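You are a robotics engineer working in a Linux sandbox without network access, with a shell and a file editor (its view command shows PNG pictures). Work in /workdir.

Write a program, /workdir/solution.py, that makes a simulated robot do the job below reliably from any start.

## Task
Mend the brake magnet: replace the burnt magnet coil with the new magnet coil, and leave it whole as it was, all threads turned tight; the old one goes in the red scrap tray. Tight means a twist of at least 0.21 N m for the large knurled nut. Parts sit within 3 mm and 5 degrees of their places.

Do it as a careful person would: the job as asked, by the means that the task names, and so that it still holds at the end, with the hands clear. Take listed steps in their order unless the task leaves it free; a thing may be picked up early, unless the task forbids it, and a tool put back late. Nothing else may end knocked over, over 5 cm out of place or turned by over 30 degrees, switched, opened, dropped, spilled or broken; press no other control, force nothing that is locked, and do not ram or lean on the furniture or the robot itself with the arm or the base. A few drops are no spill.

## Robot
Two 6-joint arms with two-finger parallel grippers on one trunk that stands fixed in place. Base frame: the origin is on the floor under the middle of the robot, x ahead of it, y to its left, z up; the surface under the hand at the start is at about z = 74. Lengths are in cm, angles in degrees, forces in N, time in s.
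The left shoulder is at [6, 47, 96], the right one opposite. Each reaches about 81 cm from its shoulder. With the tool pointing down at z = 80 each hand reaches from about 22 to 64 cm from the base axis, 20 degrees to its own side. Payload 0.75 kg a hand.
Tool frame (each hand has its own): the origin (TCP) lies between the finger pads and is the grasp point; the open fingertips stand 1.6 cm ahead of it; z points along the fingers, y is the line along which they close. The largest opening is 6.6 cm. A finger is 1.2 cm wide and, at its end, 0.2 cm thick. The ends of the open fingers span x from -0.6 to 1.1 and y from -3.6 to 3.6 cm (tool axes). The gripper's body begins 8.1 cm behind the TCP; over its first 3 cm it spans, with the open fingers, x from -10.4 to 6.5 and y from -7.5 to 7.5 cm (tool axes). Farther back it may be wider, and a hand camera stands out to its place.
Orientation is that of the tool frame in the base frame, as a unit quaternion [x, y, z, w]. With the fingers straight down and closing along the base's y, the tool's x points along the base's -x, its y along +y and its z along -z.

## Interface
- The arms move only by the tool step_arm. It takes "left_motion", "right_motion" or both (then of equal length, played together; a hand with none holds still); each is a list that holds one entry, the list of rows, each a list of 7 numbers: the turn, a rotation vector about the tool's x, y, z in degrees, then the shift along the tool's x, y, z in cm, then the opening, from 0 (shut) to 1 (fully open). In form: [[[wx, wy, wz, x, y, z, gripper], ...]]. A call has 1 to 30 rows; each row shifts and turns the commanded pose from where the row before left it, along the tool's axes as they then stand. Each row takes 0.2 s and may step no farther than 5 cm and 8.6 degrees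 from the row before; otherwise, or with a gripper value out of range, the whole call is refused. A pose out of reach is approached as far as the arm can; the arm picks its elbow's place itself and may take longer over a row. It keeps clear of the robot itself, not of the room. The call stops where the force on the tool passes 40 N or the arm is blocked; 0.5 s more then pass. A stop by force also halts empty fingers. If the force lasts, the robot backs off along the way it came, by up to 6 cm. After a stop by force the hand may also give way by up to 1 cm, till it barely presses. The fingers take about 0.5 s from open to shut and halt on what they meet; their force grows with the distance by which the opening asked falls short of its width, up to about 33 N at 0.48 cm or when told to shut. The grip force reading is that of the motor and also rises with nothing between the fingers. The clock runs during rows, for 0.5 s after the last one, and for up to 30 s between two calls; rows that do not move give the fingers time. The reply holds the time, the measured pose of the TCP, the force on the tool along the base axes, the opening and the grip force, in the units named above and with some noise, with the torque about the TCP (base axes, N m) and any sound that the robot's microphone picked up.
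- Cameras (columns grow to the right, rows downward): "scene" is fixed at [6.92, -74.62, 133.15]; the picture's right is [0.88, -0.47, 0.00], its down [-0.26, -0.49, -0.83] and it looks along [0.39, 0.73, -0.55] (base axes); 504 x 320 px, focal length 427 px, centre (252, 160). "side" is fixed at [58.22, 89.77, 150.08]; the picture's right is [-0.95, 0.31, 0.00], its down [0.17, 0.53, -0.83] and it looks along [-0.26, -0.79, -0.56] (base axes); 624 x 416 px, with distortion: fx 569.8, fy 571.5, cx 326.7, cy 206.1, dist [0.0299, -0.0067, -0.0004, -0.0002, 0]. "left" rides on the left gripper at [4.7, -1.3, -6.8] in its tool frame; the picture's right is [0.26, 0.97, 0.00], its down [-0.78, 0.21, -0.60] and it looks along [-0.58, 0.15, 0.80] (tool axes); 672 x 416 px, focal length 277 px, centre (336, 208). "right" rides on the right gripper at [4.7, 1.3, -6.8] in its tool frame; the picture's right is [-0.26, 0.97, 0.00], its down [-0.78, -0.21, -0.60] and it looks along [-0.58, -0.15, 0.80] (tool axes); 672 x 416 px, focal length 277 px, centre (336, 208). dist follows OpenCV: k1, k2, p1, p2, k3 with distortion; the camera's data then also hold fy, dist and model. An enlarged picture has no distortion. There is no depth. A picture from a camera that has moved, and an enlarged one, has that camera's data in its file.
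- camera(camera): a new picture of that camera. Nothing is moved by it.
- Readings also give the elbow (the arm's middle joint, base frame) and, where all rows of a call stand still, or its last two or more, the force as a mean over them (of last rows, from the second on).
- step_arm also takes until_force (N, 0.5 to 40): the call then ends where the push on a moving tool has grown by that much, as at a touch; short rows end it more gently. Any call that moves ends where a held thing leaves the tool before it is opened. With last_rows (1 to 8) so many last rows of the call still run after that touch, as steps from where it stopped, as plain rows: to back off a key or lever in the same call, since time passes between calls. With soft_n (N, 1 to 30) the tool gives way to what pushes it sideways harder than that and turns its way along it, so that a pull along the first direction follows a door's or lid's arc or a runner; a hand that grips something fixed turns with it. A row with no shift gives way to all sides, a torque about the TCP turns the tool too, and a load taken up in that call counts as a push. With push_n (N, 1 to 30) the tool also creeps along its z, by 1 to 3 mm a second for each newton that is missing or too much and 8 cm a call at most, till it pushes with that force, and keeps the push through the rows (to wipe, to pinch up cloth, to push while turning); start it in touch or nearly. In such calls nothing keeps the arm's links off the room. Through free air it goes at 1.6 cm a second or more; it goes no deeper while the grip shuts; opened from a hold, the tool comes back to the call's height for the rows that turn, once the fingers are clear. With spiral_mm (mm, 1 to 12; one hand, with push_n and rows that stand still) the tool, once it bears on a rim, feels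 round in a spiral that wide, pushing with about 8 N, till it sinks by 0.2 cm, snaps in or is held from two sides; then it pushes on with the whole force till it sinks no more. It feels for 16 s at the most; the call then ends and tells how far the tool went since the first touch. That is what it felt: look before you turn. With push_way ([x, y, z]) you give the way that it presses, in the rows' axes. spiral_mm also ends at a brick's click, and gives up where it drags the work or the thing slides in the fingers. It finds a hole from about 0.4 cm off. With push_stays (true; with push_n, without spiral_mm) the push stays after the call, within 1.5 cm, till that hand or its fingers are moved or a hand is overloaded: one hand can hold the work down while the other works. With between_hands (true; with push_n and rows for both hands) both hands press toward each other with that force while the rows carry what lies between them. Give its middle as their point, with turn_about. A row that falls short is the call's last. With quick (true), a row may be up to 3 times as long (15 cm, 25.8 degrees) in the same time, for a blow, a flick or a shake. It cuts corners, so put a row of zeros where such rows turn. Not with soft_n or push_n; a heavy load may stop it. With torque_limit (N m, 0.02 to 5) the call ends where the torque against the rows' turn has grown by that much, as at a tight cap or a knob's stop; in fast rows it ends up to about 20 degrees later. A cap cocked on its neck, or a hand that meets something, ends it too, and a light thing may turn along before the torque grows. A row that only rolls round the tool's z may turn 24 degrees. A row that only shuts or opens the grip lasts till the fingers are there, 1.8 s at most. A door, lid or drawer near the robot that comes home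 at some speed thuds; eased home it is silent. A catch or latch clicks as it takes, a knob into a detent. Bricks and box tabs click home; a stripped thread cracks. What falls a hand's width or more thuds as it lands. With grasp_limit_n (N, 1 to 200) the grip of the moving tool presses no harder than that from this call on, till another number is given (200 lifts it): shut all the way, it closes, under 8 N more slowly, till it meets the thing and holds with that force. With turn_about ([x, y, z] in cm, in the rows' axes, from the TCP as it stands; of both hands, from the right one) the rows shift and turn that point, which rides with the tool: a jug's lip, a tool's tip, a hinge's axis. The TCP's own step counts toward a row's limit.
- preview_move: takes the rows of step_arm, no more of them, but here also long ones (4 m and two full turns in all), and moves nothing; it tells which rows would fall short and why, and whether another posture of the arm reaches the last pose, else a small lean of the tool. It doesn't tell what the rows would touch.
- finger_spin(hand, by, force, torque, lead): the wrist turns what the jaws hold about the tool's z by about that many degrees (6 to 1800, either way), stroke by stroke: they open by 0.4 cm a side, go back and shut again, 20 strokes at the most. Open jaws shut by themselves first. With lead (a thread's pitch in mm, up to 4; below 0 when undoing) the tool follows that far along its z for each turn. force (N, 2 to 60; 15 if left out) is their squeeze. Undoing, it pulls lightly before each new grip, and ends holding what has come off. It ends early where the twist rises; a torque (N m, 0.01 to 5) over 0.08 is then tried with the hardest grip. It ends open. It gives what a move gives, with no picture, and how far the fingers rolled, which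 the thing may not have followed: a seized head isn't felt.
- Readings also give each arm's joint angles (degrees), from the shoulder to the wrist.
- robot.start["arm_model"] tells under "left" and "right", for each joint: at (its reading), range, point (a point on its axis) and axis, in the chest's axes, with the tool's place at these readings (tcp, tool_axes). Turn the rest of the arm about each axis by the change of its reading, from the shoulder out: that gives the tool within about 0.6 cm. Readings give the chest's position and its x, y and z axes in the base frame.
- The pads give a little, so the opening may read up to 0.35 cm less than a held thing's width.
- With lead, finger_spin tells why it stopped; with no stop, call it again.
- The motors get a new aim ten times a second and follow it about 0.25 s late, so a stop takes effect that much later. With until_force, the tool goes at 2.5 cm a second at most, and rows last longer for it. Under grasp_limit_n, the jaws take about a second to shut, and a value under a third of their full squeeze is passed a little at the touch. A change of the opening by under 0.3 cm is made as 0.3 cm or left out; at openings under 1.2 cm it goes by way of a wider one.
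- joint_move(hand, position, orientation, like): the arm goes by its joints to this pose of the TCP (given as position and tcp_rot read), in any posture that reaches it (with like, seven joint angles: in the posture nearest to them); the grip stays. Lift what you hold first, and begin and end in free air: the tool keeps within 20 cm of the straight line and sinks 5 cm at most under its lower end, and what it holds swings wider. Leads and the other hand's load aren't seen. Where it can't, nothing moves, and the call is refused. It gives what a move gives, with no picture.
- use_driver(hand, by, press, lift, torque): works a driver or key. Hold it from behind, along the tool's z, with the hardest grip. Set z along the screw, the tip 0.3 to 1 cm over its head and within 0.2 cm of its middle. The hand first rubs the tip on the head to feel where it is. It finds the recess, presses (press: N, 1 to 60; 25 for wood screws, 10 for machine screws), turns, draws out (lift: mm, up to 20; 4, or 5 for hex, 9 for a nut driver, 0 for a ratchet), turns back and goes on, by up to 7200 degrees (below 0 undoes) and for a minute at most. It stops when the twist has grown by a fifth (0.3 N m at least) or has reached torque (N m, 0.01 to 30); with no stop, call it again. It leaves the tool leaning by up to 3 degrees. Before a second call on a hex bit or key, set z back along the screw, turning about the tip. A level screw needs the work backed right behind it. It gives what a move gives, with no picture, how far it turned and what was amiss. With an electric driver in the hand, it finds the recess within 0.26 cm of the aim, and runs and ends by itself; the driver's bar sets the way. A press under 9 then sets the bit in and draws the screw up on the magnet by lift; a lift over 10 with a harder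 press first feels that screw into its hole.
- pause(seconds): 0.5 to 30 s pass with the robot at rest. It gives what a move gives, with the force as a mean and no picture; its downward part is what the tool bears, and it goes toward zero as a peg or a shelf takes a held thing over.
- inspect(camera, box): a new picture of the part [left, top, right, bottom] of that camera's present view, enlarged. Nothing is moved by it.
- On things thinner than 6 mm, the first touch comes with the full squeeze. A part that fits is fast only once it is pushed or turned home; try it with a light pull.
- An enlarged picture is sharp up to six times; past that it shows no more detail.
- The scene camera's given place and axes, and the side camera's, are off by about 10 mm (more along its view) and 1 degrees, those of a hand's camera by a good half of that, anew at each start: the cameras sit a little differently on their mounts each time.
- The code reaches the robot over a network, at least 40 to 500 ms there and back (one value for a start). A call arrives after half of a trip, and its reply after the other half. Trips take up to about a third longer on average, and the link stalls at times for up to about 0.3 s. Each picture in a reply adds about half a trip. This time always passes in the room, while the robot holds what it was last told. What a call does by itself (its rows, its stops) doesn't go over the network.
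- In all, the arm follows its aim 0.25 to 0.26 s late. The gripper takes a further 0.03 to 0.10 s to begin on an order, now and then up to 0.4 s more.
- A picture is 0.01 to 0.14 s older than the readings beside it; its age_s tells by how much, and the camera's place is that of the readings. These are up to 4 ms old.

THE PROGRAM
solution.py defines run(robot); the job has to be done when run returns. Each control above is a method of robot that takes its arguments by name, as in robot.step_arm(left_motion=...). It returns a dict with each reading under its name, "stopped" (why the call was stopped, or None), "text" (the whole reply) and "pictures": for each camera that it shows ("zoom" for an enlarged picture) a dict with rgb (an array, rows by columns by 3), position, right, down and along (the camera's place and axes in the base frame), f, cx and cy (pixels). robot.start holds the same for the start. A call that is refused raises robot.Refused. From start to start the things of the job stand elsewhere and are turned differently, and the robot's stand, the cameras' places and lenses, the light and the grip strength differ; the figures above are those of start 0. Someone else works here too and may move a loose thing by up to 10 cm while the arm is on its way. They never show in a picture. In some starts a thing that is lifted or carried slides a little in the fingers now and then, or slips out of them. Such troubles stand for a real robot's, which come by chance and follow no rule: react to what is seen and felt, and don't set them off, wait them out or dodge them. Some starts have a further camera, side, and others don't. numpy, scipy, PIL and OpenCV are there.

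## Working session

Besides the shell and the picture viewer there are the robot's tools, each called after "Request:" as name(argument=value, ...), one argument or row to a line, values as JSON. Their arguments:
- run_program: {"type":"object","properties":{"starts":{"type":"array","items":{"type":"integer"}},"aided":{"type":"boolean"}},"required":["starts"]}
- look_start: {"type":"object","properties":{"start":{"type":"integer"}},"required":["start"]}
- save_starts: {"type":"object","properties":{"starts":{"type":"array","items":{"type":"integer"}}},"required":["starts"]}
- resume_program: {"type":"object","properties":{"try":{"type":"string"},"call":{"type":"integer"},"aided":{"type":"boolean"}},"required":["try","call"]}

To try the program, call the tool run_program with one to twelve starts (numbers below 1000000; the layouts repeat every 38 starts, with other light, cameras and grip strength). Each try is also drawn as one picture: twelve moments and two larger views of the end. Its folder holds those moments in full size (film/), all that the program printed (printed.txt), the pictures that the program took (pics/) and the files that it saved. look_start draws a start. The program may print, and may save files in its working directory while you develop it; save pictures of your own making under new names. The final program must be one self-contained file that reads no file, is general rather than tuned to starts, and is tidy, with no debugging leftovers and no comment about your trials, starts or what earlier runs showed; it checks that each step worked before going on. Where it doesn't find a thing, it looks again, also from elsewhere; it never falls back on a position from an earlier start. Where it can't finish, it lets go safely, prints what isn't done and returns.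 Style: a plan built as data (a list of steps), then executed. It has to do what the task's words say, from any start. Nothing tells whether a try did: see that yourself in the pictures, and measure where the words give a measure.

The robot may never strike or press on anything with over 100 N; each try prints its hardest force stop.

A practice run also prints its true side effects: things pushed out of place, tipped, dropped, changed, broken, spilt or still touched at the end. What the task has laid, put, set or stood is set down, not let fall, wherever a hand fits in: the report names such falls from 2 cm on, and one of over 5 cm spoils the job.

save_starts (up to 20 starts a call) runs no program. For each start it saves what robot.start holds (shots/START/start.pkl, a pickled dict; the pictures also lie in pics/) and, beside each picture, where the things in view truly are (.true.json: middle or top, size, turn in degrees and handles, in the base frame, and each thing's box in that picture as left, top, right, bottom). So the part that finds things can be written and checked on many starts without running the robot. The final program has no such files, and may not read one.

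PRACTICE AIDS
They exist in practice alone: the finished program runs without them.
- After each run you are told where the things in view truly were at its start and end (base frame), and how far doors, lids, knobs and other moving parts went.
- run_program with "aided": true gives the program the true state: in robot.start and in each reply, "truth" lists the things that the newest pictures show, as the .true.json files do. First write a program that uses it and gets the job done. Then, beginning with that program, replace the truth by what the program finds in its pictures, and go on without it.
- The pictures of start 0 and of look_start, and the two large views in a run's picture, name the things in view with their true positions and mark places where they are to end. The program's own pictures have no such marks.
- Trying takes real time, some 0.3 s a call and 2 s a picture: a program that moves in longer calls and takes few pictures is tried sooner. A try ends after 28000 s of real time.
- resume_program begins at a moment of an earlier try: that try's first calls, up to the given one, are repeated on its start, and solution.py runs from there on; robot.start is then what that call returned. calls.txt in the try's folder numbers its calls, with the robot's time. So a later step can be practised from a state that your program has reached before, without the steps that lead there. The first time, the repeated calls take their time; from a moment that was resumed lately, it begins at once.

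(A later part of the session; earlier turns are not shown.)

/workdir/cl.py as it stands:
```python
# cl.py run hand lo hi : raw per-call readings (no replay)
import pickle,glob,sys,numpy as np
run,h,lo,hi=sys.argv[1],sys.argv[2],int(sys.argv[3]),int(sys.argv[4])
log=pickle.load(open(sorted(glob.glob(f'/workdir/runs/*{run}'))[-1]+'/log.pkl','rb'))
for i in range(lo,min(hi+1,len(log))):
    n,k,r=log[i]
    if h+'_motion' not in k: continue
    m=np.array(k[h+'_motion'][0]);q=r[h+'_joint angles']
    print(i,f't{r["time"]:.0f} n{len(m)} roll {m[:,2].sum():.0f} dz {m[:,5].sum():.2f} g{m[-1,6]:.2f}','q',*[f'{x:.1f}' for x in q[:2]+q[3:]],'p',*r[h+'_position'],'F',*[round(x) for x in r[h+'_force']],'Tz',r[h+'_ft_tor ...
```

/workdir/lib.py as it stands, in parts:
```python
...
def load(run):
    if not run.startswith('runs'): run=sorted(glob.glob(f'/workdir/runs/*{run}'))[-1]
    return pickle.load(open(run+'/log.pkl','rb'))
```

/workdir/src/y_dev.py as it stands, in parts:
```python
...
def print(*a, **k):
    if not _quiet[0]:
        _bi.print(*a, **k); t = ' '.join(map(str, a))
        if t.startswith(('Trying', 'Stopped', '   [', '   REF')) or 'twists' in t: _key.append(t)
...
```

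```bash
cd /workdir && grep -n "not where" runs/027_start18/printed.txt | head; grep -B14 -A14 -m1 "not where" runs/027_start18/printed.txt | cut -c1-190
```

```text
62:Trying again: the yoke plate is not where it was
94:Trying again: the yoke plate is not where it was
123@288 check_hold [ 1.88  0.03  3.75] lean -27.4 rel [  0.01   0.15  10.51] tilt 0.4 yaw 25.3 T[42.2, -10.1, 87.0] 36.0 0
123@288 confirm magnet frame r True m0.72/0.72/215 [42.   -9.99 74.  ] y0.5 t0 T[42.3, -10.2, 78.7] -91.0 0
129@296 settle 0.05 miss [-0.08 -0.01 -0.03]
130@297 lower True to 9.15 rel [ 0.01 -0.01  9.13] tilt 0.4 yaw 24.9
131@298 lower True to 7.41 rel [ 0.02  0.07  7.39] tilt 0.4 yaw 25.1
132@300 lower True to 5.67 rel [-0.02  0.07  5.7 ] tilt 0.5 yaw 25.1
133@301 lower True to 3.94 rel [-0.01  0.09  3.95] tilt 0.4 yaw 25.1
134@303 lower True to 2.20 rel [-0.03  0.11  2.25] tilt 0.5 yaw 25.2
137@306 confirm magnet frame r True m0.50/0.50/462 [41.97 -9.98 74.  ] y0.4 t0 T[42.3, -10.2, 78.7] -91.0 0
137@306 check_seat m0.63/0.63/216 [ 0.02 -0.02  0.03] [-0.19 -0.34 -0.  ] T[42.3, -10.3, 78.7] 37.0 0
Done: fit the new coil
137@306 next_leg ===== yoke plate > magnet frame right pinch 0 lean -0 turn 0 efforts 0.0 0.7 tilt 0 
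139@311 confirm yoke plate r True m0.89/0.89/190 [ 47.02 -36.38  74.52] y14.3 t0 T[47.2, -36.5, 74.5] -77.0 0
141@313 confirm yoke plate r False m0.05/0.00/190 [ 47.02 -36.38  74.52] y14.3 t0 T[51.9, -39.0, 74.5] -80.0 0
Trying again: the yoke plate is not where it was
146@319 spot yoke plate r True m0.94/0.94/240 [ 51.21 -38.06  74.52] y10.4 t0 T[51.9, -39.0, 74.5] -80.0 0
146@319 next_leg ===== yoke plate > magnet frame right pinch 0 lean -0 turn 0 efforts 0.0 0.7 tilt 0 
148@329 confirm yoke plate r True m0.96/0.96/192 [ 51.41 -38.2   74.52] y10.5 t0 T[51.9, -39.0, 74.5] -80.0 0
150@332 confirm yoke plate r True m0.66/0.66/195 [ 51.54 -38.23  74.52] y10.7 t0 T[51.9, -39.0, 74.5] -80.0 0
157@343 check_hold [ 1.41  0.01  1.82] lean -0.1 rel [-0.11 -6.03 11.71] tilt 0.2 yaw 0.1 T[44.3, -16.7, 86.1] -90.0 0
157@343 confirm magnet frame r True m0.66/0.66/406 [41.32 -9.73 74.  ] y-0.5 t0 T[42.3, -10.2, 78.7] -91.0 0
160@347 check_hold [ 1.4   0.01  1.82] lean -0.3 rel [ 0.06 -0.07 10.35] tilt 0.5 yaw 0.1 T[43.9, -10.4, 84.8] -91.0 1
160@347 confirm magnet frame r True m0.82/0.82/234 [41.28 -9.75 74.  ] y-0.2 t0 T[42.3, -10.2, 78.7] -91.0 0
166@354 settle 0.05 miss [ 0.03 -0.01  0.14]
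167@356 lower True to 9.15 rel [ 0.01 -0.03  8.93] tilt 0.1 yaw 0.3
168@357 lower True to 8.27 rel [ 0.01 -0.01  8.07] tilt 0.1 yaw 0.3
169@358 lower True to 7.38 rel [ 0.   -0.02  7.38] tilt 0.1 yaw 0.1
172@362 confirm magnet frame r True m0.70/0.70/501 [41.31 -9.84 74.  ] y-0.1 t0 T[42.3, -10.2, 78.7] -91.0 0
172@362 check_seat m0.70/0.70/183 [-0.01 -0.01  0.02] [-0.9   0.62 -0.02] T[43.7, -10.3, 81.8] -91.0 0
```

```bash
cd /workdir && python3 cl.py 027_start11 left 163 228; cat jl.py
```

```text
163 t324 n8 roll -0 dz 0.16 g0.00 q 46.0 57.6 32.8 0.9 88.7 -87.3 p 46.6 4.43 86.83 F -13 12 -4 Tz -0.03 w 3.96 
164 t325 n2 roll 0 dz -0.10 g0.00 q 46.1 57.5 34.8 1.1 87.2 -87.3 p 46.41 4.52 85.89 F 11 -11 -3 Tz 0.01 w 3.96 
166 t328 n2 roll -2 dz 2.06 g0.00 q 46.0 57.8 35.9 1.0 85.9 -85.7 p 46.46 4.58 85.02 F -10 11 -2 Tz -0.06 w 3.96 
167 t329 n2 roll 0 dz -0.51 g0.00 q 45.9 57.9 35.2 1.0 85.5 -85.9 p 46.8 4.38 85.3 F -2 0 0 Tz 0.02 w 3.96 
168 t330 n2 roll 0 dz -0.19 g0.00 q 45.9 57.8 36.0 1.0 85.4 -85.9 p 46.65 4.51 85.02 F 13 -13 4 Tz 0.01 w 3.96 
169 t331 n2 roll 0 dz 0.21 g0.00 q 45.9 57.8 35.7 1.0 85.7 -85.9 p 46.64 4.55 85.1 F -9 10 -4 Tz 0.01 w 3.96 
170 t332 n2 roll 0 dz -0.04 g0.00 q 45.9 57.9 35.3 1.0 86.0 -85.9 p 46.69 4.49 85.32 F -11 12 -3 Tz -0.01 w 3.96 
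171 t333 n4 roll 0 dz 1.26 g0.00 q 45.9 58.2 35.1 1.0 85.6 -85.9 p 46.75 4.37 85.01 F 2 0 8 Tz -0.01 w 3.96 
172 t334 n2 roll -0 dz -1.05 g0.00 q 46.0 57.8 36.0 1.0 84.7 -86.0 p 46.78 4.32 85.01 F 10 -11 5 Tz -0.01 w 3.96 
173 t338 n18 roll -0 dz -0.16 g0.00 q 46.0 58.1 35.3 1.1 85.0 -86.3 p 46.83 4.22 85.02 F 12 -12 4 Tz -0.06 w 3.96 
174 t343 n18 roll 0 dz -0.01 g0.00 q 46.0 57.9 35.7 1.0 84.4 -86.0 p 46.89 4.12 85.03 F 14 -14 3 Tz 0.02 w 3.96 
175 t347 n18 roll -0 dz -0.01 g0.00 q 46.0 58.6 34.3 1.0 85.5 -86.1 p 46.86 4.11 85.02 F 14 -13 4 Tz -0.01 w 3.96 
176 t349 n5 roll -0 dz -2.38 g0.00 q 46.0 57.8 34.5 0.9 87.0 -85.6 p 46.61 4.44 85.84 F 12 -14 -5 Tz 0.0 w 3.96 
177 t350 n4 roll 2 dz -0.40 g0.00 q 46.8 40.3 66.1 1.0 73.3 -86.7 p 41.92 8.27 86.56 F 9 -11 -5 Tz -0.02 w 3.96 
179 t353 n8 roll -2 dz 1.38 g0.00 q 46.1 56.9 34.7 0.8 86.5 -85.6 p 46.69 4.22 86.59 F -12 11 -3 Tz -0.01 w 3.96 
180 t354 n2 roll 0 dz 1.17 g0.00 q 46.3 57.5 35.1 0.7 86.0 -85.4 p 46.58 4.23 85.8 F 0 -1 1 Tz -0.01 w 3.96 
182 t356 n2 roll -0 dz 0.34 g0.00 q 46.3 58.2 35.0 1.1 86.0 -85.3 p 46.38 4.14 85.16 F -11 12 -2 Tz -0.05 w 3.96 
183 t357 n2 roll 0 dz -1.11 g0.00 q 46.5 58.1 35.8 0.9 85.1 -85.1 p 46.3 4.08 84.77 F 13 -14 -3 Tz -0.01 w 3.96 
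184 t358 n2 roll -0 dz 0.12 g0.00 q 46.5 58.1 35.6 0.9 85.4 -85.1 p 46.34 4.08 84.88 F -4 3 -5 Tz -0.01 w 3.96 
185 t359 n2 roll 0 dz -0.00 g0.00 q 46.5 58.1 35.0 0.9 85.7 -85.1 p 46.41 3.99 85.16 F -5 5 -5 Tz 0.0 w 3.96 
186 t360 n2 roll 0 dz -0.26 g0.00 q 46.5 58.1 35.2 0.9 86.0 -85.1 p 46.29 4.11 85.15 F 12 -13 -4 Tz -0.01 w 3.96 
187 t362 n2 roll -0 dz 0.24 g0.00 q 46.5 58.1 34.8 1.1 85.8 -85.1 p 46.39 3.94 85.33 F -5 5 -4 Tz 0.0 w 3.96 
188 t363 n5 roll 0 dz 1.90 g0.00 q 46.4 58.2 35.2 0.9 85.0 -85.3 p 46.52 3.92 85.02 F 7 -7 10 Tz 0.03 w 3.96 
189 t364 n2 roll -0 dz -0.16 g0.00 q 46.4 58.7 34.2 1.1 85.5 -85.3 p 46.58 3.85 85.02 F -10 12 4 Tz 0.0 w 3.96 
190 t368 n18 roll -0 dz -1.32 g0.00 q 46.5 58.8 34.0 0.8 85.6 -85.1 p 46.59 3.81 85.03 F 13 -14 1 Tz 0.02 w 3.96 
191 t373 n18 roll -0 dz -0.02 g0.00 q 46.4 58.8 33.2 0.9 86.5 -85.5 p 46.61 3.9 85.45 F 0 1 -2 Tz -0.05 w 3.96 
192 t377 n18 roll 0 dz -0.02 g0.00 q 46.5 58.9 33.7 0.9 85.9 -85.4 p 46.58 3.79 85.03 F 5 -6 -3 Tz 0.0 w 3.96 
193 t379 n5 roll -0 dz -2.15 g0.00 q 46.5 57.8 33.9 0.9 86.8 -85.0 p 46.45 3.95 86.07 F 15 -16 -4 Tz 0.03 w 3.96 
194 t380 n4 roll 2 dz -0.43 g0.00 q 47.3 40.7 65.2 1.3 73.6 -86.0 p 41.62 7.64 86.66 F 10 -12 -4 Tz -0.02 w 3.96 
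196 t384 n8 roll -2 dz 1.47 g0.00 q 46.1 56.8 34.8 1.0 86.5 -85.8 p 46.69 4.25 86.69 F -12 12 -3 Tz -0.01 w 3.96 
197 t385 n2 roll 0 dz 1.21 g0.00 q 46.2 58.3 34.1 1.0 86.8 -85.7 p 46.5 4.2 85.53 F -7 8 -3 Tz -0.01 w 3.96 
199 t387 n2 roll -0 dz 0.73 g0.00 q 46.6 58.3 34.5 0.6 86.0 -84.8 p 46.41 3.99 85.24 F 1 -1 0 Tz -0.05 w 3.96 
200 t388 n2 roll -0 dz 0.09 g0.00 q 46.4 58.6 34.5 0.8 86.0 -85.0 p 46.46 4.06 84.98 F -4 4 -1 Tz 0.03 w 3.96 
201 t389 n2 roll 0 dz -1.37 g0.00 q 46.5 58.6 34.9 0.7 85.7 -84.9 p 46.38 4.09 84.74 F 12 -11 -3 Tz 0.01 w 3.96 
202 t390 n2 roll 0 dz -0.05 g0.00 q 46.5 58.6 35.0 0.6 85.5 -85.1 p 46.39 4.08 84.7 F 7 -7 -4 Tz 0.0 w 3.96 
203 t391 n2 roll -0 dz -0.26 g0.00 q 46.5 58.6 35.0 0.6 85.8 -85.0 p 46.34 4.12 84.72 F 3 -3 -5 Tz 0.0 w 3.96 
204 t392 n2 roll -0 dz 0.18 g0.00 q 46.5 58.5 35.0 0.6 85.8 -85.0 p 46.34 4.12 84.75 F 8 -8 -4 Tz 0.05 w 3.96 
205 t394 n5 roll 0 dz 1.96 g0.00 q 46.5 58.7 35.2 0.7 85.1 -84.9 p 46.49 4.01 84.55 F -1 0 2 Tz -0.03 w 3.96 
206 t395 n2 roll 0 dz 0.25 g0.00 q 46.5 59.0 35.2 0.6 85.0 -85.0 p 46.46 4.04 84.17 F 1 1 0 Tz 0.01 w 3.96 
207 t396 n3 roll 0 dz 0.84 g0.00 q 46.5 59.0 36.2 0.6 84.0 -85.4 p 46.42 4.1 83.59 F 1 1 2 Tz 0.0 w 3.96 
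208 t397 n3 roll 0 dz 0.88 g0.00 q 46.5 59.3 37.0 0.7 82.7 -85.2 p 46.43 4.01 82.91 F 2 -4 5 Tz 0.03 w 3.96 
209 t398 n2 roll 0 dz 0.25 g0.00 q 46.5 59.3 37.0 0.6 82.6 -85.2 p 46.43 4.01 82.89 F 0 1 7 Tz 0.01 w 3.96 
210 t402 n18 roll -0 dz -1.58 g0.00 q 46.5 59.7 36.3 0.8 83.1 -85.7 p 46.43 4.0 82.88 F 12 -12 0 Tz -0.06 w 3.96 
211 t407 n18 roll 0 dz -0.01 g0.00 q 46.5 59.4 37.0 0.7 82.6 -85.4 p 46.42 4.01 82.88 F 13 -12 2 Tz -0.02 w 3.96 
212 t411 n18 roll 0 dz -0.01 g0.00 q 46.5 59.4 36.9 0.8 82.7 -85.5 p 46.43 4.01 82.88 F 2 -4 -4 Tz 0.0 w 3.96 
213 t413 n6 roll -0 dz -4.33 g0.00 q 46.7 57.7 34.5 0.6 86.7 -84.6 p 46.26 3.99 85.9 F 2 -2 -7 Tz -0.01 w 3.96 
214 t414 n4 roll 2 dz -0.26 g0.00 q 47.4 40.6 65.7 1.2 73.3 -85.8 p 41.53 7.72 86.5 F 10 -10 -4 Tz -0.03 w 3.96 
216 t418 n8 roll -1 dz 1.36 g0.00 q 46.3 56.8 34.7 1.2 86.4 -86.1 p 46.56 4.0 86.73 F -11 13 -4 Tz -0.03 w 3.96 
217 t419 n2 roll -0 dz 1.22 g0.00 q 46.2 57.8 35.0 1.4 86.1 -86.0 p 46.4 4.13 85.48 F -7 8 -2 Tz -0.01 w 3.96 
219 t421 n2 roll 1 dz 0.19 g0.00 q 46.2 57.9 35.2 1.2 85.4 -86.1 p 46.58 4.08 85.39 F 3 -4 0 Tz 0.01 w 3.96 
220 t422 n2 roll 0 dz -0.22 g0.00 q 46.1 57.9 35.1 1.2 85.7 -86.1 p 46.59 4.17 85.36 F -8 8 -2 Tz 0.01 w 3.96 
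221 t423 n2 roll 0 dz 0.25 g0.00 q 46.1 58.0 34.8 1.2 86.2 -86.7 p 46.53 4.33 85.35 F -9 10 -2 Tz -0.03 w 3.96 
222 t424 n2 roll -0 dz 0.25 g0.00 q 46.1 58.0 35.1 1.2 85.8 -86.7 p 46.6 4.26 85.22 F 2 -3 0 Tz -0.02 w 3.96 
223 t425 n2 roll 0 dz 0.42 g0.00 q 46.1 58.5 34.4 1.1 85.3 -86.2 p 46.83 4.03 85.07 F 5 -4 6 Tz -0.03 w 3.96 
224 t426 n2 roll 0 dz 0.64 g0.00 q 46.1 58.8 33.9 1.1 85.7 -86.4 p 46.84 4.03 85.08 F -8 9 5 Tz 0.02 w 3.96 
225 t430 n18 roll -0 dz -1.79 g0.00 q 46.1 58.5 34.5 0.9 85.6 -86.4 p 46.77 4.15 85.09 F 1 -1 -4 Tz 0.01 w 3.96 
226 t435 n18 roll -0 dz -0.02 g0.00 q 46.1 58.5 34.4 0.9 85.9 -86.5 p 46.74 4.22 85.13 F 8 -10 -1 Tz -0.01 w 3.96 
227 t439 n18 roll -0 dz -0.02 g0.00 q 46.1 58.1 34.8 1.1 85.5 -86.4 p 46.75 4.13 85.35 F -2 4 -3 Tz 0.03 w 3.96 
228 t440 n4 roll -0 dz -2.15 g0.00 q 46.1 57.5 34.7 1.1 86.7 -86.1 p 46.53 4.32 86.0 F 6 -6 -6 Tz 0.05 w 3.96 
# jl.py run hand lo hi : joints/commands per call
from rp import *
run,h,lo,hi=sys.argv[1],sys.argv[2],int(sys.argv[3]),int(sys.argv[4])
np.set_printoptions(precision=2,suppress=True,linewidth=220,sign=' ',floatmode='fixed')
src=open(folder(run)+'/solution.py').read().split('# ---------------------------------------------------------------- dev wrapper')[0]
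src+=f'''
_play=Arm.play
def _ik(a,c):
    q=a.joints
    for _ in range(30):
        e,J=a.shortfall(c,q,10); q=q+np.linalg.solve(J.T@J+.05*np.eye(6),J.T@e)
    return q
def _p(a,rows,**k):
    c=a.command;r=_play(a,rows,**k);i=a.robot.i
    if a.name=='{h}' and {lo}<=i<={hi}:
        rep=LOG[i][2];_P(i,len(rows),'q',a.joints/DEG,'c-q',(_ik(a,c)-a.joints)/DEG,'tool',a.tool[:3,3],'F',np.round(rep[a.name+'_force']).astype(int),a.opening,round(a.torque,2))
        if i=={lo}:_P('offsets',a.offsets/DEG,'lead',a.lead.state/DEG)
    return r
Arm.play=_p
import builtins;_P=builtins.print
'''
replay(run,src,upto=hi+1)
```

```bash
cd /workdir && grep -l spiral exp/* e?.py 2>/dev/null; python3 cl.py 027_start35 right 186 243 | cut -c1-150; python3 cl.py 027_start35 left 186 243 | cut -c1-170
```

```text
186 t358 n6 roll -1 dz 9.81 g0.72 q 42.0 32.2 98.3 -2.2 51.2 -5.6 p 38.57 -18.48 78.79 F -6 -4 3 Tz -0.05 w 4.74 
188 t360 n2 roll 0 dz -1.79 g0.72 q 42.0 31.8 97.7 -2.0 51.0 -5.8 p 38.95 -18.07 79.3 F 1 2 -5 Tz 0.03 w 4.74 
189 t360 n2 roll 0 dz 1.62 g0.72 q 41.9 31.8 98.0 -1.9 51.0 -5.7 p 38.81 -18.25 79.14 F 0 0 2 Tz -0.01 w 4.74 
190 t362 n3 roll -1 dz 2.98 g0.72 q 41.9 35.7 98.1 -1.9 47.2 -5.9 p 38.83 -18.21 76.13 F 1 -1 4 Tz -0.01 w 4.74 
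191 t363 n2 roll 0 dz 0.00 g0.00 q 42.1 35.7 98.1 -2.2 47.2 -5.5 p 38.77 -18.17 76.13 F 0 0 5 Tz -0.04 w 3.11 
192 t365 n6 roll 0 dz -3.65 g0.00 q 42.1 33.3 97.6 -2.2 50.0 -5.6 p 38.92 -18.04 78.16 F 3 3 -6 Tz 0.03 w 3.11 
193 t370 n17 roll -6 dz -8.09 g0.00 q 52.4 55.7 35.5 -2.2 86.4 -2.4 p 42.58 -0.7 87.41 F -2 -1 1 Tz 0.02 w 3.11 
195 t375 n20 roll 150 dz 0.41 g0.00 q 46.3 56.6 34.6 -1.2 85.9 141.7 p 47.3 -4.36 87.0 F 2 1 1 Tz -0.02 w 3.11 
196 t379 n14 roll -299 dz 0.00 g0.00 q 46.3 56.6 34.8 -1.2 85.8 -157.4 p 47.26 -4.4 86.87 F -7 -7 0 Tz 0.01 w 3.11 
197 t380 n2 roll -1 dz 1.00 g0.00 q 47.1 56.7 35.4 -2.5 85.4 -157.3 p 46.97 -4.26 86.43 F 2 2 1 Tz 0.02 w 3.11 
199 t382 n2 roll -0 dz 0.36 g0.00 q 46.4 57.2 35.5 -1.2 85.0 -157.9 p 47.13 -4.38 85.94 F -1 0 1 Tz 0.01 w 3.11 
200 t383 n2 roll -0 dz 0.06 g0.00 q 46.4 58.0 34.3 -1.1 86.0 -158.3 p 47.04 -4.43 85.63 F -12 -13 -2 Tz 0.0 w 3.11 
201 t384 n2 roll 0 dz -1.40 g0.00 q 46.5 57.9 35.0 -1.0 85.4 -158.3 p 46.92 -4.34 85.39 F -1 -2 -3 Tz 0.01 w 3.03 
202 t385 n2 roll 0 dz -0.44 g0.00 q 46.5 57.8 34.2 -1.0 85.9 -158.0 p 47.04 -4.24 85.94 F -2 -2 -5 Tz -0.01 w 3.03 
203 t386 n2 roll -0 dz 0.41 g0.00 q 46.5 57.5 35.9 -1.0 84.7 -158.0 p 46.94 -4.34 85.38 F 14 13 -4 Tz -0.06 w 3.03 
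204 t387 n2 roll -0 dz 1.31 g0.00 q 46.5 57.9 34.3 -1.1 85.9 -158.2 p 47.02 -4.34 85.74 F -12 -13 -1 Tz 0.01 w 3.03 
205 t388 n3 roll 0 dz 0.94 g0.00 q 46.5 58.0 34.9 -1.2 85.1 -158.0 p 47.07 -4.3 85.38 F -12 -12 4 Tz 0.08 w 3.0 
206 t392 n14 roll 310 dz 0.00 g0.00 q 46.4 57.9 35.6 -1.2 84.3 151.6 p 47.14 -4.33 85.14 F -7 -6 0 Tz 0.03 w 3.0 
207 t393 n3 roll -1 dz -2.81 g0.00 q 46.5 58.1 35.1 -1.2 84.8 151.6 p 47.13 -4.33 85.14 F 9 9 -12 Tz -0.02 w 3.0 
208 t394 n2 roll 0 dz -0.60 g0.00 q 46.5 57.9 35.6 -1.2 84.5 151.6 p 47.11 -4.35 85.14 F 25 28 -8 Tz 0.02 w 3.0 
209 t395 n2 roll -0 dz -0.60 g0.00 q 46.5 57.9 35.6 -1.2 84.4 151.6 p 47.12 -4.34 85.16 F -8 -9 -10 Tz 0.02 w 3.0 
210 t396 n2 roll 0 dz -0.59 g0.00 q 46.4 57.6 36.0 -1.2 84.1 151.6 p 47.11 -4.36 85.15 F 18 20 -4 Tz -0.03 w 3.0 
211 t397 n3 roll -0 dz 4.22 g0.00 q 46.4 58.5 35.0 -1.0 84.2 151.6 p 47.2 -4.23 84.77 F -12 -13 18 Tz 0.05 w 3.0 
212 t400 n17 roll -309 dz -0.80 g0.66 q 46.6 59.4 35.8 -0.8 87.8 -12.4 p 45.86 -5.3 83.52 F -2 -3 -2 Tz 0.01 w 4.4 13 (right hand): the force on the t
213 t402 n3 roll 0 dz -3.91 g0.66 q 46.5 57.6 34.5 -1.8 85.3 -11.9 p 47.33 -4.3 85.97 F 4 2 -6 Tz -0.03 w 4.4 
214 t403 n3 roll -1 dz 2.64 g0.66 q 46.5 57.5 34.8 -1.7 84.4 -12.3 p 47.48 -4.17 85.91 F -1 -3 1 Tz -0.03 w 4.4 
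215 t404 n2 roll 0 dz 0.31 g0.66 q 46.5 57.5 35.9 -1.8 84.1 -12.1 p 47.27 -4.37 85.43 F -5 -8 0 Tz 0.04 w 4.4 
216 t406 n16 roll 310 dz 0.00 g0.00 q 48.0 58.1 34.8 -1.3 84.8 85.2 p 46.1 -3.23 85.28 F 2 3 1 Tz 0.0 w 0.0 8 (right hand): the held thing left the to
217 t407 n1 roll 5 dz 0.00 g0.00 q 48.0 58.2 34.8 -1.4 84.8 89.8 p 46.11 -3.25 85.27 F -9 -9 -2 Tz 0.05 w 0.0 
218 t408 n4 roll 0 dz 0.00 g0.00 q 48.0 58.2 34.7 -1.5 84.9 89.8 p 46.12 -3.25 85.3 F -7 -9 -2 Tz -0.01 w 0.0 
219 t409 n1 roll 5 dz 0.00 g0.00 q 48.0 58.1 34.9 -1.4 84.8 94.8 p 46.08 -3.24 85.25 F 5 7 3 Tz 0.0 w 0.0 
220 t411 n4 roll 0 dz 0.00 g0.00 q 48.0 58.1 35.0 -1.4 84.7 94.8 p 46.08 -3.23 85.24 F 8 9 2 Tz -0.01 w 0.0 
221 t411 n1 roll 5 dz 0.00 g0.00 q 48.0 58.1 35.0 -1.4 84.7 99.7 p 46.06 -3.21 85.24 F 4 6 1 Tz -0.01 w 0.0 
222 t413 n4 roll 0 dz 0.00 g0.00 q 48.0 58.1 35.0 -1.4 84.7 99.7 p 46.06 -3.22 85.23 F 5 6 0 Tz 0.0 w 0.0 
223 t414 n1 roll 5 dz 0.00 g0.00 q 48.0 58.1 35.0 -1.4 84.7 104.7 p 46.05 -3.21 85.23 F 1 0 0 Tz 0.03 w 0.0 
224 t415 n4 roll 0 dz 0.00 g0.00 q 48.0 58.1 35.0 -1.4 84.7 104.8 p 46.05 -3.21 85.23 F 2 2 0 Tz -0.01 w 0.0 
225 t416 n1 roll 5 dz 0.00 g0.00 q 48.0 58.1 34.8 -1.4 85.0 109.7 p 46.05 -3.28 85.28 F -9 -9 -2 Tz 0.03 w 0.0 
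226 t417 n4 roll 0 dz 0.00 g0.00 q 48.0 58.1 34.7 -1.4 85.0 109.8 p 46.08 -3.25 85.33 F -9 -10 -1 Tz 0.03 w 0.0 
227 t418 n1 roll 5 dz 0.00 g0.00 q 48.0 58.1 34.6 -1.5 85.0 115.0 p 46.13 -3.23 85.37 F -6 -7 0 Tz 0.02 w 0.0 
228 t420 n4 roll 0 dz 0.00 g0.00 q 48.0 58.1 34.6 -1.5 85.0 115.0 p 46.14 -3.23 85.37 F -2 -3 0 Tz -0.02 w 0.0 
229 t420 n1 roll 5 dz 0.00 g0.00 q 48.0 58.2 34.1 -1.5 85.4 119.7 p 46.16 -3.2 85.62 F -4 -5 1 Tz 0.0 w 0.0 
230 t422 n4 roll 0 dz 0.00 g0.00 q 48.0 58.2 34.1 -1.6 85.3 119.9 p 46.19 -3.21 85.6 F -1 1 0 Tz 0.02 w 0.0 
231 t422 n1 roll 5 dz 0.00 g0.00 q 48.0 58.1 34.3 -1.4 85.2 124.4 p 46.17 -3.2 85.58 F 5 5 1 Tz 0.01 w 0.0 
232 t424 n4 roll 0 dz 0.00 g0.00 q 48.0 58.1 34.3 -1.4 85.2 124.4 p 46.17 -3.2 85.56 F 4 4 2 Tz 0.0 w 0.0 
233 t424 n1 roll 5 dz 0.00 g0.00 q 48.0 58.2 34.2 -1.4 85.2 129.6 p 46.15 -3.2 85.55 F -9 -10 -1 Tz 0.03 w 0.0 
234 t426 n4 roll 0 dz 0.00 g0.00 q 48.0 58.2 34.1 -1.4 85.3 129.6 p 46.16 -3.19 85.57 F -10 -11 -1 Tz 0.04 w 0.0 
235 t427 n1 roll 5 dz 0.00 g0.00 q 48.0 58.2 34.8 -1.5 84.7 134.8 p 46.17 -3.25 85.28 F 0 1 1 Tz 0.0 w 0.0 
236 t428 n4 roll 0 dz 0.00 g0.00 q 48.0 58.2 34.8 -1.5 84.7 134.8 p 46.17 -3.25 85.28 F -1 -1 0 Tz 0.0 w 0.0 
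237 t429 n1 roll 5 dz 0.00 g0.00 q 48.0 58.2 34.5 -1.4 85.0 139.8 p 46.16 -3.21 85.41 F -10 -11 0 Tz 0.01 w 0.0 
238 t430 n4 roll 0 dz 0.00 g0.00 q 48.0 58.2 34.4 -1.4 85.0 139.8 p 46.16 -3.2 85.42 F -8 -9 -1 Tz -0.01 w 0.0 
239 t431 n1 roll 5 dz 0.00 g0.00 q 48.0 58.2 34.6 -1.6 84.8 144.9 p 46.22 -3.22 85.36 F 7 6 2 Tz -0.03 w 0.0 
240 t432 n4 roll 0 dz 0.00 g0.00 q 48.0 58.2 34.6 -1.6 84.8 144.9 p 46.23 -3.22 85.35 F -5 -6 0 Tz 0.01 w 0.0 
241 t434 n2 roll 0 dz 0.00 g0.26 q 48.8 58.1 35.1 -1.3 84.4 145.1 p 45.44 -2.61 85.19 F 2 6 1 Tz 0.01 w 1.66 
242 t436 n7 roll -1 dz -7.24 g0.26 q 48.7 52.6 34.6 -1.3 87.6 145.1 p 45.42 -2.8 91.07 F 1 2 -5 Tz 0.03 w 1.7 
243 t440 n21 roll -145 dz -0.99 g1.00 q 46.5 51.1 34.7 -1.7 91.3 -2.8 p 46.36 -5.32 92.44 F 14 16 1 Tz -0.02 w 6.59 
```

```bash
cd /workdir && timeout 550 python3 jl.py 027_start35 right 196 216 2>&1 | grep -v "^[0-9]*@\|^Done\|^   \[" | cut -c1-200; grep -A3 "^2\(07\|10\|11\|12\) " runs/027_start35/calls.txt | cut -c1-300 | head -30
```

```text
196 14 q [  46.31   56.59   34.82   -1.14   85.73 -157.37] c-q [-0.06 -0.73  1.36  0.01 -1.00 -0.51] tool [47.20 -3.70 86.89] F [-7 -7  0] 3.11 0.01
offsets [-0.14  0.71 -1.38  1.94 -0.23  2.50] lead [ -0.29   0.02   0.46  -5.46 -13.70 -38.35   0.05  -0.85  -0.31   0.08   0.38   0.15   0.14   0.84   0.34   0.11   0.19   0.10]
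197 2 q [  47.08   56.75   35.37   -2.55   85.40 -157.31] c-q [ 0.07 -0.35  1.72 -0.17 -1.07  0.03] tool [46.90 -3.56 86.43] F [ 2  2  1] 3.11 0.03
199 2 q [  46.42   57.19   35.42   -1.15   85.04 -157.83] c-q [-0.11 -0.02  0.79  0.14 -0.86 -0.54] tool [47.15 -3.64 86.04] F [-1  0  1] 3.11 0.02
200 2 q [  46.46   58.04   34.34   -1.19   86.03 -158.24] c-q [-0.02 -0.74  1.75  0.20 -1.40 -0.18] tool [47.05 -3.69 85.73] F [-12 -13  -2] 3.11 -0.0
201 2 q [  46.54   57.89   35.09   -1.01   85.35 -158.27] c-q [-0.10 -2.40  1.86  0.06 -1.27  0.12] tool [46.94 -3.59 85.49] F [-1 -2 -3] 3.03 0.01
202 2 q [  46.53   57.79   34.24   -1.02   85.87 -157.96] c-q [-0.20 -2.38  2.02 -0.17 -1.61 -0.12] tool [47.05 -3.50 86.04] F [-2 -2 -5] 3.03 -0.01
203 2 q [  46.52   57.53   35.81   -0.99   84.74 -157.95] c-q [-0.22 -2.17  1.32 -0.21 -0.79 -0.36] tool [46.96 -3.60 85.48] F [14 13 -4] 3.03 -0.05
204 2 q [  46.50   57.92   34.36   -1.08   85.92 -158.20] c-q [-0.22 -0.82  1.89 -0.13 -1.44 -0.12] tool [47.03 -3.60 85.84] F [-12 -13  -1] 3.03 0.0
205 3 q [  46.53   57.99   34.93   -1.21   85.10 -157.93] c-q [-0.27 -0.37  2.11  0.12 -1.45 -0.13] tool [47.09 -3.56 85.48] F [-12 -12   4] 3.0 0.07
206 14 q [ 46.48  57.87  35.62  -1.24  84.35 151.63] c-q [-0.22 -0.27  1.45  0.18 -0.72  0.29] tool [47.16 -3.58 85.24] F [-7 -6  0] 3.0 0.03
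207 3 q [ 46.47  58.15  35.06  -1.21  84.83 151.62] c-q [-0.05 -2.96  1.38 -0.07 -0.66 -0.13] tool [47.14 -3.59 85.24] F [  9   9 -12] 3.0 -0.02
208 2 q [ 46.45  57.88  35.59  -1.12  84.47 151.60] c-q [-0.02 -3.30  0.89 -0.27  0.00 -0.10] tool [47.13 -3.60 85.24] F [25 28 -8] 3.0 0.02
209 2 q [ 46.49  57.83  35.65  -1.24  84.39 151.64] c-q [ 0.08 -3.85  0.88 -0.15  0.37 -0.03] tool [47.14 -3.59 85.26] F [ -8  -9 -10] 3.0 0.01
210 2 q [ 46.48  57.66  36.02  -1.24  84.15 151.64] c-q [-0.05 -4.27  0.55 -0.03  0.88 -0.13] tool [47.13 -3.61 85.25] F [18 20 -4] 3.0 -0.02
211 3 q [ 46.43  58.49  35.10  -1.02  84.23 151.57] c-q [-0.00 -1.19  1.86 -0.26 -0.87 -0.09] tool [47.22 -3.48 84.87] F [-12 -13  18] 3.0 0.04
212 17 q [ 46.59  59.39  35.77  -0.86  87.89 -12.24] c-q [  -0.14   -2.43    0.36   -0.46   -3.33 -145.45] tool [45.88 -4.55 83.58] F [-2 -3 -2] 4.4 0.01
213 3 q [ 46.54  57.62  34.55  -1.80  85.23 -11.87] c-q [ 0.06 -1.25 -0.20  0.03 -0.57 -0.00] tool [47.34 -3.56 86.07] F [ 4  2 -6] 4.4 -0.02
214 3 q [ 46.46  57.56  34.79  -1.61  84.44 -12.30] c-q [ 0.19  0.87  0.56  0.15 -0.44 -0.06] tool [47.49 -3.43 86.02] F [-1 -3  1] 4.4 -0.03
215 2 q [ 46.54  57.39  36.02  -1.80  84.02 -12.09] c-q [ 0.22  1.30 -0.57  0.06  0.35 -0.01] tool [47.29 -3.62 85.53] F [-5 -8  0] 4.4 0.03
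216 16 q [47.98 58.12 34.86 -1.36 84.80 85.22] c-q [  -1.22    0.57    0.60   -0.42   -0.46 -147.30] tool [46.10 -2.49 85.38] F [ 2  3  1] 0.0 -0.0
207 392.6 s step_arm
208 393.6 s step_arm
209 395.1 s step_arm
210 396.1 s step_arm
211 397.2 s step_arm
212 400.5 s step_arm
213 401.7 s step_arm
214 402.8 s step_arm
215 403.8 s step_arm
```

```bash
cd /workdir && python3 - <<'E'
import pickle,numpy as np
np.set_printoptions(precision=2,suppress=True,linewidth=200)
log=pickle.load(open('runs/027_start35/log.pkl','rb'))
for i in range(205,213):
    n,k,r=log[i]
    m=np.array(k['right_motion'][0]); print(i,m[:,:6].sum(0), r['right_force'], r['right_ft_torque'])
print(log[210][2]['text'])
print(log[212][2]['text'])
E
```

```text
205 [-0.06 -0.49  0.26 -0.15  0.01  0.94] [-11.8, -12.5, 3.5] [0.21, -0.3, 0.08]
206 [  0.   0. 310.   0.   0.   0.] [-7.3, -5.8, -0.1] [0.12, -0.36, 0.03]
207 [-1.38  2.1  -0.56  0.53  0.23 -2.81] [8.9, 9.2, -12.3] [0.15, -0.3, -0.02]
208 [-0.22  0.17  0.01 -0.02  0.05 -0.6 ] [25.4, 28.5, -8.4] [-0.05, 0.39, 0.02]
209 [-0.12  0.25 -0.01  0.07 -0.1  -0.6 ] [-8.1, -8.7, -10.2] [0.24, -0.23, 0.02]
210 [-0.04  0.3   0.06 -0.04  0.11 -0.59] [17.8, 19.6, -3.8] [-0.2, 0.1, -0.03]
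211 [ 1.26 -2.33 -0.12 -0.39 -0.31  4.22] [-12.2, -13.2, 18.4] [0.2, -0.13, 0.05]
212 [   0.      0.   -309.18    0.      0.     -0.8 ] [-1.5, -3.2, -2.0] [0.15, -0.17, 0.01]
time: 396.1
left_position: [26.32, 33.89, 106.16]
left_tcp_rot: [-0.02, 1.0, -0.022, -0.001]
left_force: [-0.4, -0.8, 0.0]
left_ft_torque: [0.02, 0.0, -0.02]
left_gripper_width: 6.59
left_gripper_force: 0.0
left_joint angles: [31.0, -23.1, 0.0, 112.7, 2.2, 89.1, 33.3]
left_elbow: [0.61, 50.18, 125.89]
right_position: [47.11, -4.36, 85.15]
right_tcp_rot: [0.794, 0.608, 0.02, 0.008]
right_force: [17.8, 19.6, -3.8]
right_ft_torque: [-0.2, 0.1, -0.03]
right_gripper_width: 3.0
right_gripper_force: 31.3
right_joint angles: [46.4, 57.6, 0.0, 36.0, -1.2, 84.1, 151.6]
right_elbow: [25.71, -26.3, 107.0]
right joints allow a turn about the tool's z of: [20.0, -320.0]
chest position: [0.03, 0.01, 96.01]
chest axes: [[1.0, 0.0, -0.0002], [0.0, 1.0, -0.0001], [0.0002, 0.0001, 1.0]]
time: 400.5
left_position: [26.32, 33.89, 106.16]
left_tcp_rot: [-0.02, 1.0, -0.022, -0.001]
left_force: [-0.9, 1.0, 0.3]
left_ft_torque: [0.0, -0.03, 0.01]
left_gripper_width: 6.59
left_gripper_force: 0.1
left_joint angles: [31.0, -23.1, 0.0, 112.7, 2.2, 89.1, 33.3]
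left_elbow: [0.61, 50.18, 125.89]
right_position: [45.86, -5.3, 83.52]
right_tcp_rot: [-0.491, 0.871, -0.015, -0.023]
right_force: [-1.5, -3.2, -2.0]
right_ft_torque: [0.15, -0.17, 0.01]
right_gripper_width: 4.4
right_gripper_force: 0.2
right_joint angles: [46.6, 59.4, 0.0, 35.8, -0.8, 87.8, -12.4]
right_elbow: [25.8, -26.01, 106.2]
right joints allow a turn about the tool's z of: [180.0, -160.0]
chest position: [0.01, 0.0, 96.01]
chest axes: [[1.0, 0.0001, 0.0], [-0.0001, 1.0, 0.0], [0.0, 0.0, 1.0]]
stops so far: 1, the hardest at 51 N
stopped in row 13 (right hand): the force on the tool passed its limit at 51 N (the readings are from after the stop); the commanded pose is now the measured one
```

```bash
cd /workdir && h=$(python3 - <<'E'
import pickle
log=pickle.load(open('runs/027_start37/log.pkl','rb'))
print([k for k in log[246][1] if 'motion' in k][0][:-7])
E
); python3 cl.py 027_start37 $h 236 272 | cut -c1-190; grep -h "twists" runs/02[2-7]*/printed.txt | grep "screw_on" | sort -u | cut -c1-110
```

```text
236 t495 n2 roll 0 dz -0.10 g0.66 q 47.1 58.9 34.6 0.3 85.8 -156.4 p 46.05 -3.74 84.55 F 0 0 -3 Tz -0.04 w 4.38 
237 t499 n16 roll 310 dz 0.00 g0.00 q 46.8 58.3 35.9 0.8 84.9 152.9 p 46.1 -3.89 84.51 F -12 -14 -10 Tz 0.05 w 3.1 
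238 t504 n17 roll -310 dz -0.80 g0.66 q 46.8 57.9 34.0 0.6 86.6 -156.3 p 46.26 -3.78 85.93 F 11 11 0 Tz -0.01 w 4.31 
239 t505 n2 roll 0 dz 2.24 g0.66 q 46.9 58.0 35.6 0.5 84.7 -156.3 p 46.26 -3.66 85.01 F 2 3 3 Tz -0.01 w 4.31 
240 t509 n16 roll 310 dz 0.00 g0.00 q 47.0 58.3 35.3 0.5 85.0 153.4 p 46.18 -3.69 84.83 F -2 -2 0 Tz 0.05 w 2.97 
241 t513 n17 roll -311 dz -0.80 g0.66 q 47.0 58.3 34.5 0.3 86.2 -156.4 p 46.16 -3.81 85.31 F -2 -2 0 Tz -0.01 w 4.38 
242 t514 n2 roll 1 dz 0.87 g0.66 q 47.0 58.4 35.8 0.6 84.7 -156.5 p 46.07 -3.7 84.47 F 6 7 2 Tz 0.0 w 4.38 
243 t519 n16 roll 310 dz 0.00 g0.00 q 46.8 58.7 35.5 0.7 84.9 153.0 p 46.16 -3.86 84.3 F 10 11 6 Tz 0.07 w 3.1 
244 t523 n17 roll -310 dz -0.80 g0.66 q 46.8 58.6 34.4 0.7 86.3 -156.3 p 46.13 -3.88 85.05 F 2 2 1 Tz 0.0 w 4.29 
245 t524 n2 roll 0 dz -0.72 g0.66 q 47.1 58.6 35.1 0.3 85.3 -156.4 p 46.1 -3.76 84.65 F 14 14 -2 Tz -0.02 w 4.29 
246 t526 n13 roll 250 dz 0.00 g0.00 q 46.4 58.3 35.8 0.1 84.9 -101.2 p 46.6 -4.23 84.61 F -2 -2 0 Tz -0.31 w 2.99 7 (right hand): the torque grew by the amount asked; the com
247 t527 n1 roll 5 dz 0.00 g0.00 q 46.5 58.3 35.7 0.1 84.9 -100.5 p 46.6 -4.21 84.61 F 5 5 2 Tz 0.32 w 2.97 
248 t528 n4 roll 0 dz 0.00 g0.00 q 46.5 58.3 35.8 0.1 84.9 -100.2 p 46.6 -4.21 84.61 F 5 3 0 Tz 0.28 w 2.97 
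249 t529 n1 roll 5 dz 0.00 g0.00 q 46.5 58.2 35.9 0.1 84.9 -95.7 p 46.53 -4.21 84.61 F -7 -9 0 Tz 0.34 w 2.99 
250 t531 n4 roll 0 dz 0.00 g0.00 q 46.5 58.3 35.8 0.1 84.9 -95.4 p 46.53 -4.21 84.61 F -6 -7 -1 Tz 0.31 w 2.97 
251 t532 n1 roll 5 dz 0.00 g0.00 q 46.6 58.3 35.7 -0.1 85.0 -90.7 p 46.55 -4.23 84.6 F 4 3 1 Tz 0.3 w 2.97 
252 t533 n4 roll 0 dz 0.00 g0.00 q 46.5 58.3 35.8 -0.2 85.0 -88.6 p 46.55 -4.3 84.6 F 5 4 3 Tz 0.01 w 2.93 
253 t534 n1 roll 5 dz 0.00 g0.00 q 46.4 58.6 35.1 -0.1 85.7 -84.9 p 46.59 -4.43 84.6 F -2 -5 2 Tz 0.23 w 2.86 
254 t536 n4 roll 0 dz 0.00 g0.00 q 46.4 58.6 35.3 -0.2 85.6 -84.5 p 46.61 -4.43 84.6 F 10 7 6 Tz 0.15 w 2.86 
255 t537 n1 roll 5 dz 0.00 g0.00 q 46.3 58.5 35.4 -0.2 85.8 -79.6 p 46.62 -4.57 84.55 F 3 2 5 Tz 0.13 w 2.75 
256 t538 n4 roll 0 dz 0.00 g0.00 q 46.3 58.5 35.5 -0.2 85.8 -79.2 p 46.6 -4.58 84.55 F -4 -6 2 Tz 0.17 w 2.75 
257 t539 n1 roll 5 dz 0.00 g0.00 q 46.2 58.4 35.7 -0.2 85.7 -75.5 p 46.64 -4.7 84.54 F 6 2 8 Tz 0.31 w 2.71 
258 t541 n4 roll 0 dz 0.00 g0.00 q 46.2 58.3 35.8 -0.2 85.7 -75.3 p 46.63 -4.71 84.54 F 6 3 6 Tz 0.31 w 2.71 
259 t542 n1 roll 5 dz 0.00 g0.00 q 46.1 58.2 36.0 -0.2 85.9 -70.9 p 46.62 -4.87 84.53 F -8 -12 2 Tz 0.4 w 2.64 
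260 t543 n4 roll 0 dz 0.00 g0.00 q 46.1 58.3 35.9 -0.2 85.9 -70.8 p 46.62 -4.87 84.53 F -15 -18 0 Tz 0.32 w 2.64 
261 t545 n1 roll 5 dz 0.00 g0.00 q 45.2 58.4 35.8 -0.5 87.7 -64.8 p 46.93 -5.99 84.5 F -2 -3 4 Tz 0.08 w 0.0 1 (right hand): the held thing left the tool; the commanded 
262 t546 n4 roll 0 dz 0.00 g0.00 q 45.2 58.4 35.7 -0.5 87.8 -64.8 p 46.93 -5.99 84.5 F 5 4 3 Tz 0.0 w 0.0 1 (right hand): the held thing left the tool; the commanded 
263 t547 n1 roll 5 dz 0.00 g0.00 q 45.2 58.4 35.8 -0.5 87.8 -60.1 p 46.94 -6.01 84.5 F 2 2 0 Tz 0.03 w 0.0 
264 t548 n4 roll 0 dz 0.00 g0.00 q 45.2 58.4 35.8 -0.5 87.8 -60.0 p 46.94 -6.01 84.5 F 3 3 1 Tz 0.0 w 0.0 
265 t549 n1 roll 5 dz 0.00 g0.00 q 45.2 58.4 35.8 -0.5 87.8 -55.3 p 46.94 -6.02 84.5 F 1 1 1 Tz 0.06 w 0.0 
266 t551 n4 roll 0 dz 0.00 g0.00 q 45.2 58.4 35.8 -0.5 87.8 -55.1 p 46.94 -6.03 84.5 F 3 2 1 Tz -0.01 w 0.0 
267 t552 n1 roll 5 dz 0.00 g0.00 q 45.2 58.4 35.8 -0.5 87.8 -50.6 p 46.92 -6.07 84.49 F 1 2 2 Tz 0.08 w 0.0 
268 t553 n4 roll 0 dz 0.00 g0.00 q 45.2 58.4 35.8 -0.5 87.8 -50.1 p 46.92 -6.07 84.49 F 3 3 2 Tz 0.01 w 0.0 
269 t554 n1 roll 5 dz 0.00 g0.00 q 45.2 58.4 35.8 -0.5 88.0 -45.6 p 46.89 -6.11 84.49 F 1 1 3 Tz 0.04 w 0.0 
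270 t556 n4 roll 0 dz 0.00 g0.00 q 45.2 58.4 35.9 -0.4 88.0 -45.4 p 46.88 -6.12 84.49 F 1 1 2 Tz 0.06 w 0.0 
271 t557 n2 roll 0 dz 0.00 g0.26 q 45.1 58.4 35.7 -0.5 87.9 -45.0 p 47.01 -6.11 84.58 F 8 9 3 Tz 0.02 w 1.69 
272 t559 n7 roll 0 dz -8.00 g0.26 q 45.1 51.8 35.4 -0.6 90.7 -44.9 p 47.03 -6.07 91.4 F 14 15 1 Tz 0.01 w 1.69 
196@369 screw_on True twists [ 0.02 -0.09  0.03 -0.17  0.4  -0.17 -0.37]
218@466 screw_on True twists [-0.01  0.02  0.03  0.55 -0.07 -0.3  -0.56]
226@470 screw_on True twists [-0.07  0.03  0.06  0.53 -0.1  -0.34 -0.57]
229@417 screw_on True twists [ 0.12 -0.13  0.06 -0.15 -0.31 -0.33 -0.4 ]
301@574 screw_on True twists [-0.02 -0.04 -0.01 -0.    0.31 -0.33 -0.37]
365@700 screw_on True twists [ 0.05 -0.1  -0.12 -0.22 -0.25 -0.33 -0.48]
367@776 screw_on True twists [ 0.08 -0.05 -0.19 -0.23 -0.29 -0.32 -0.45]
```

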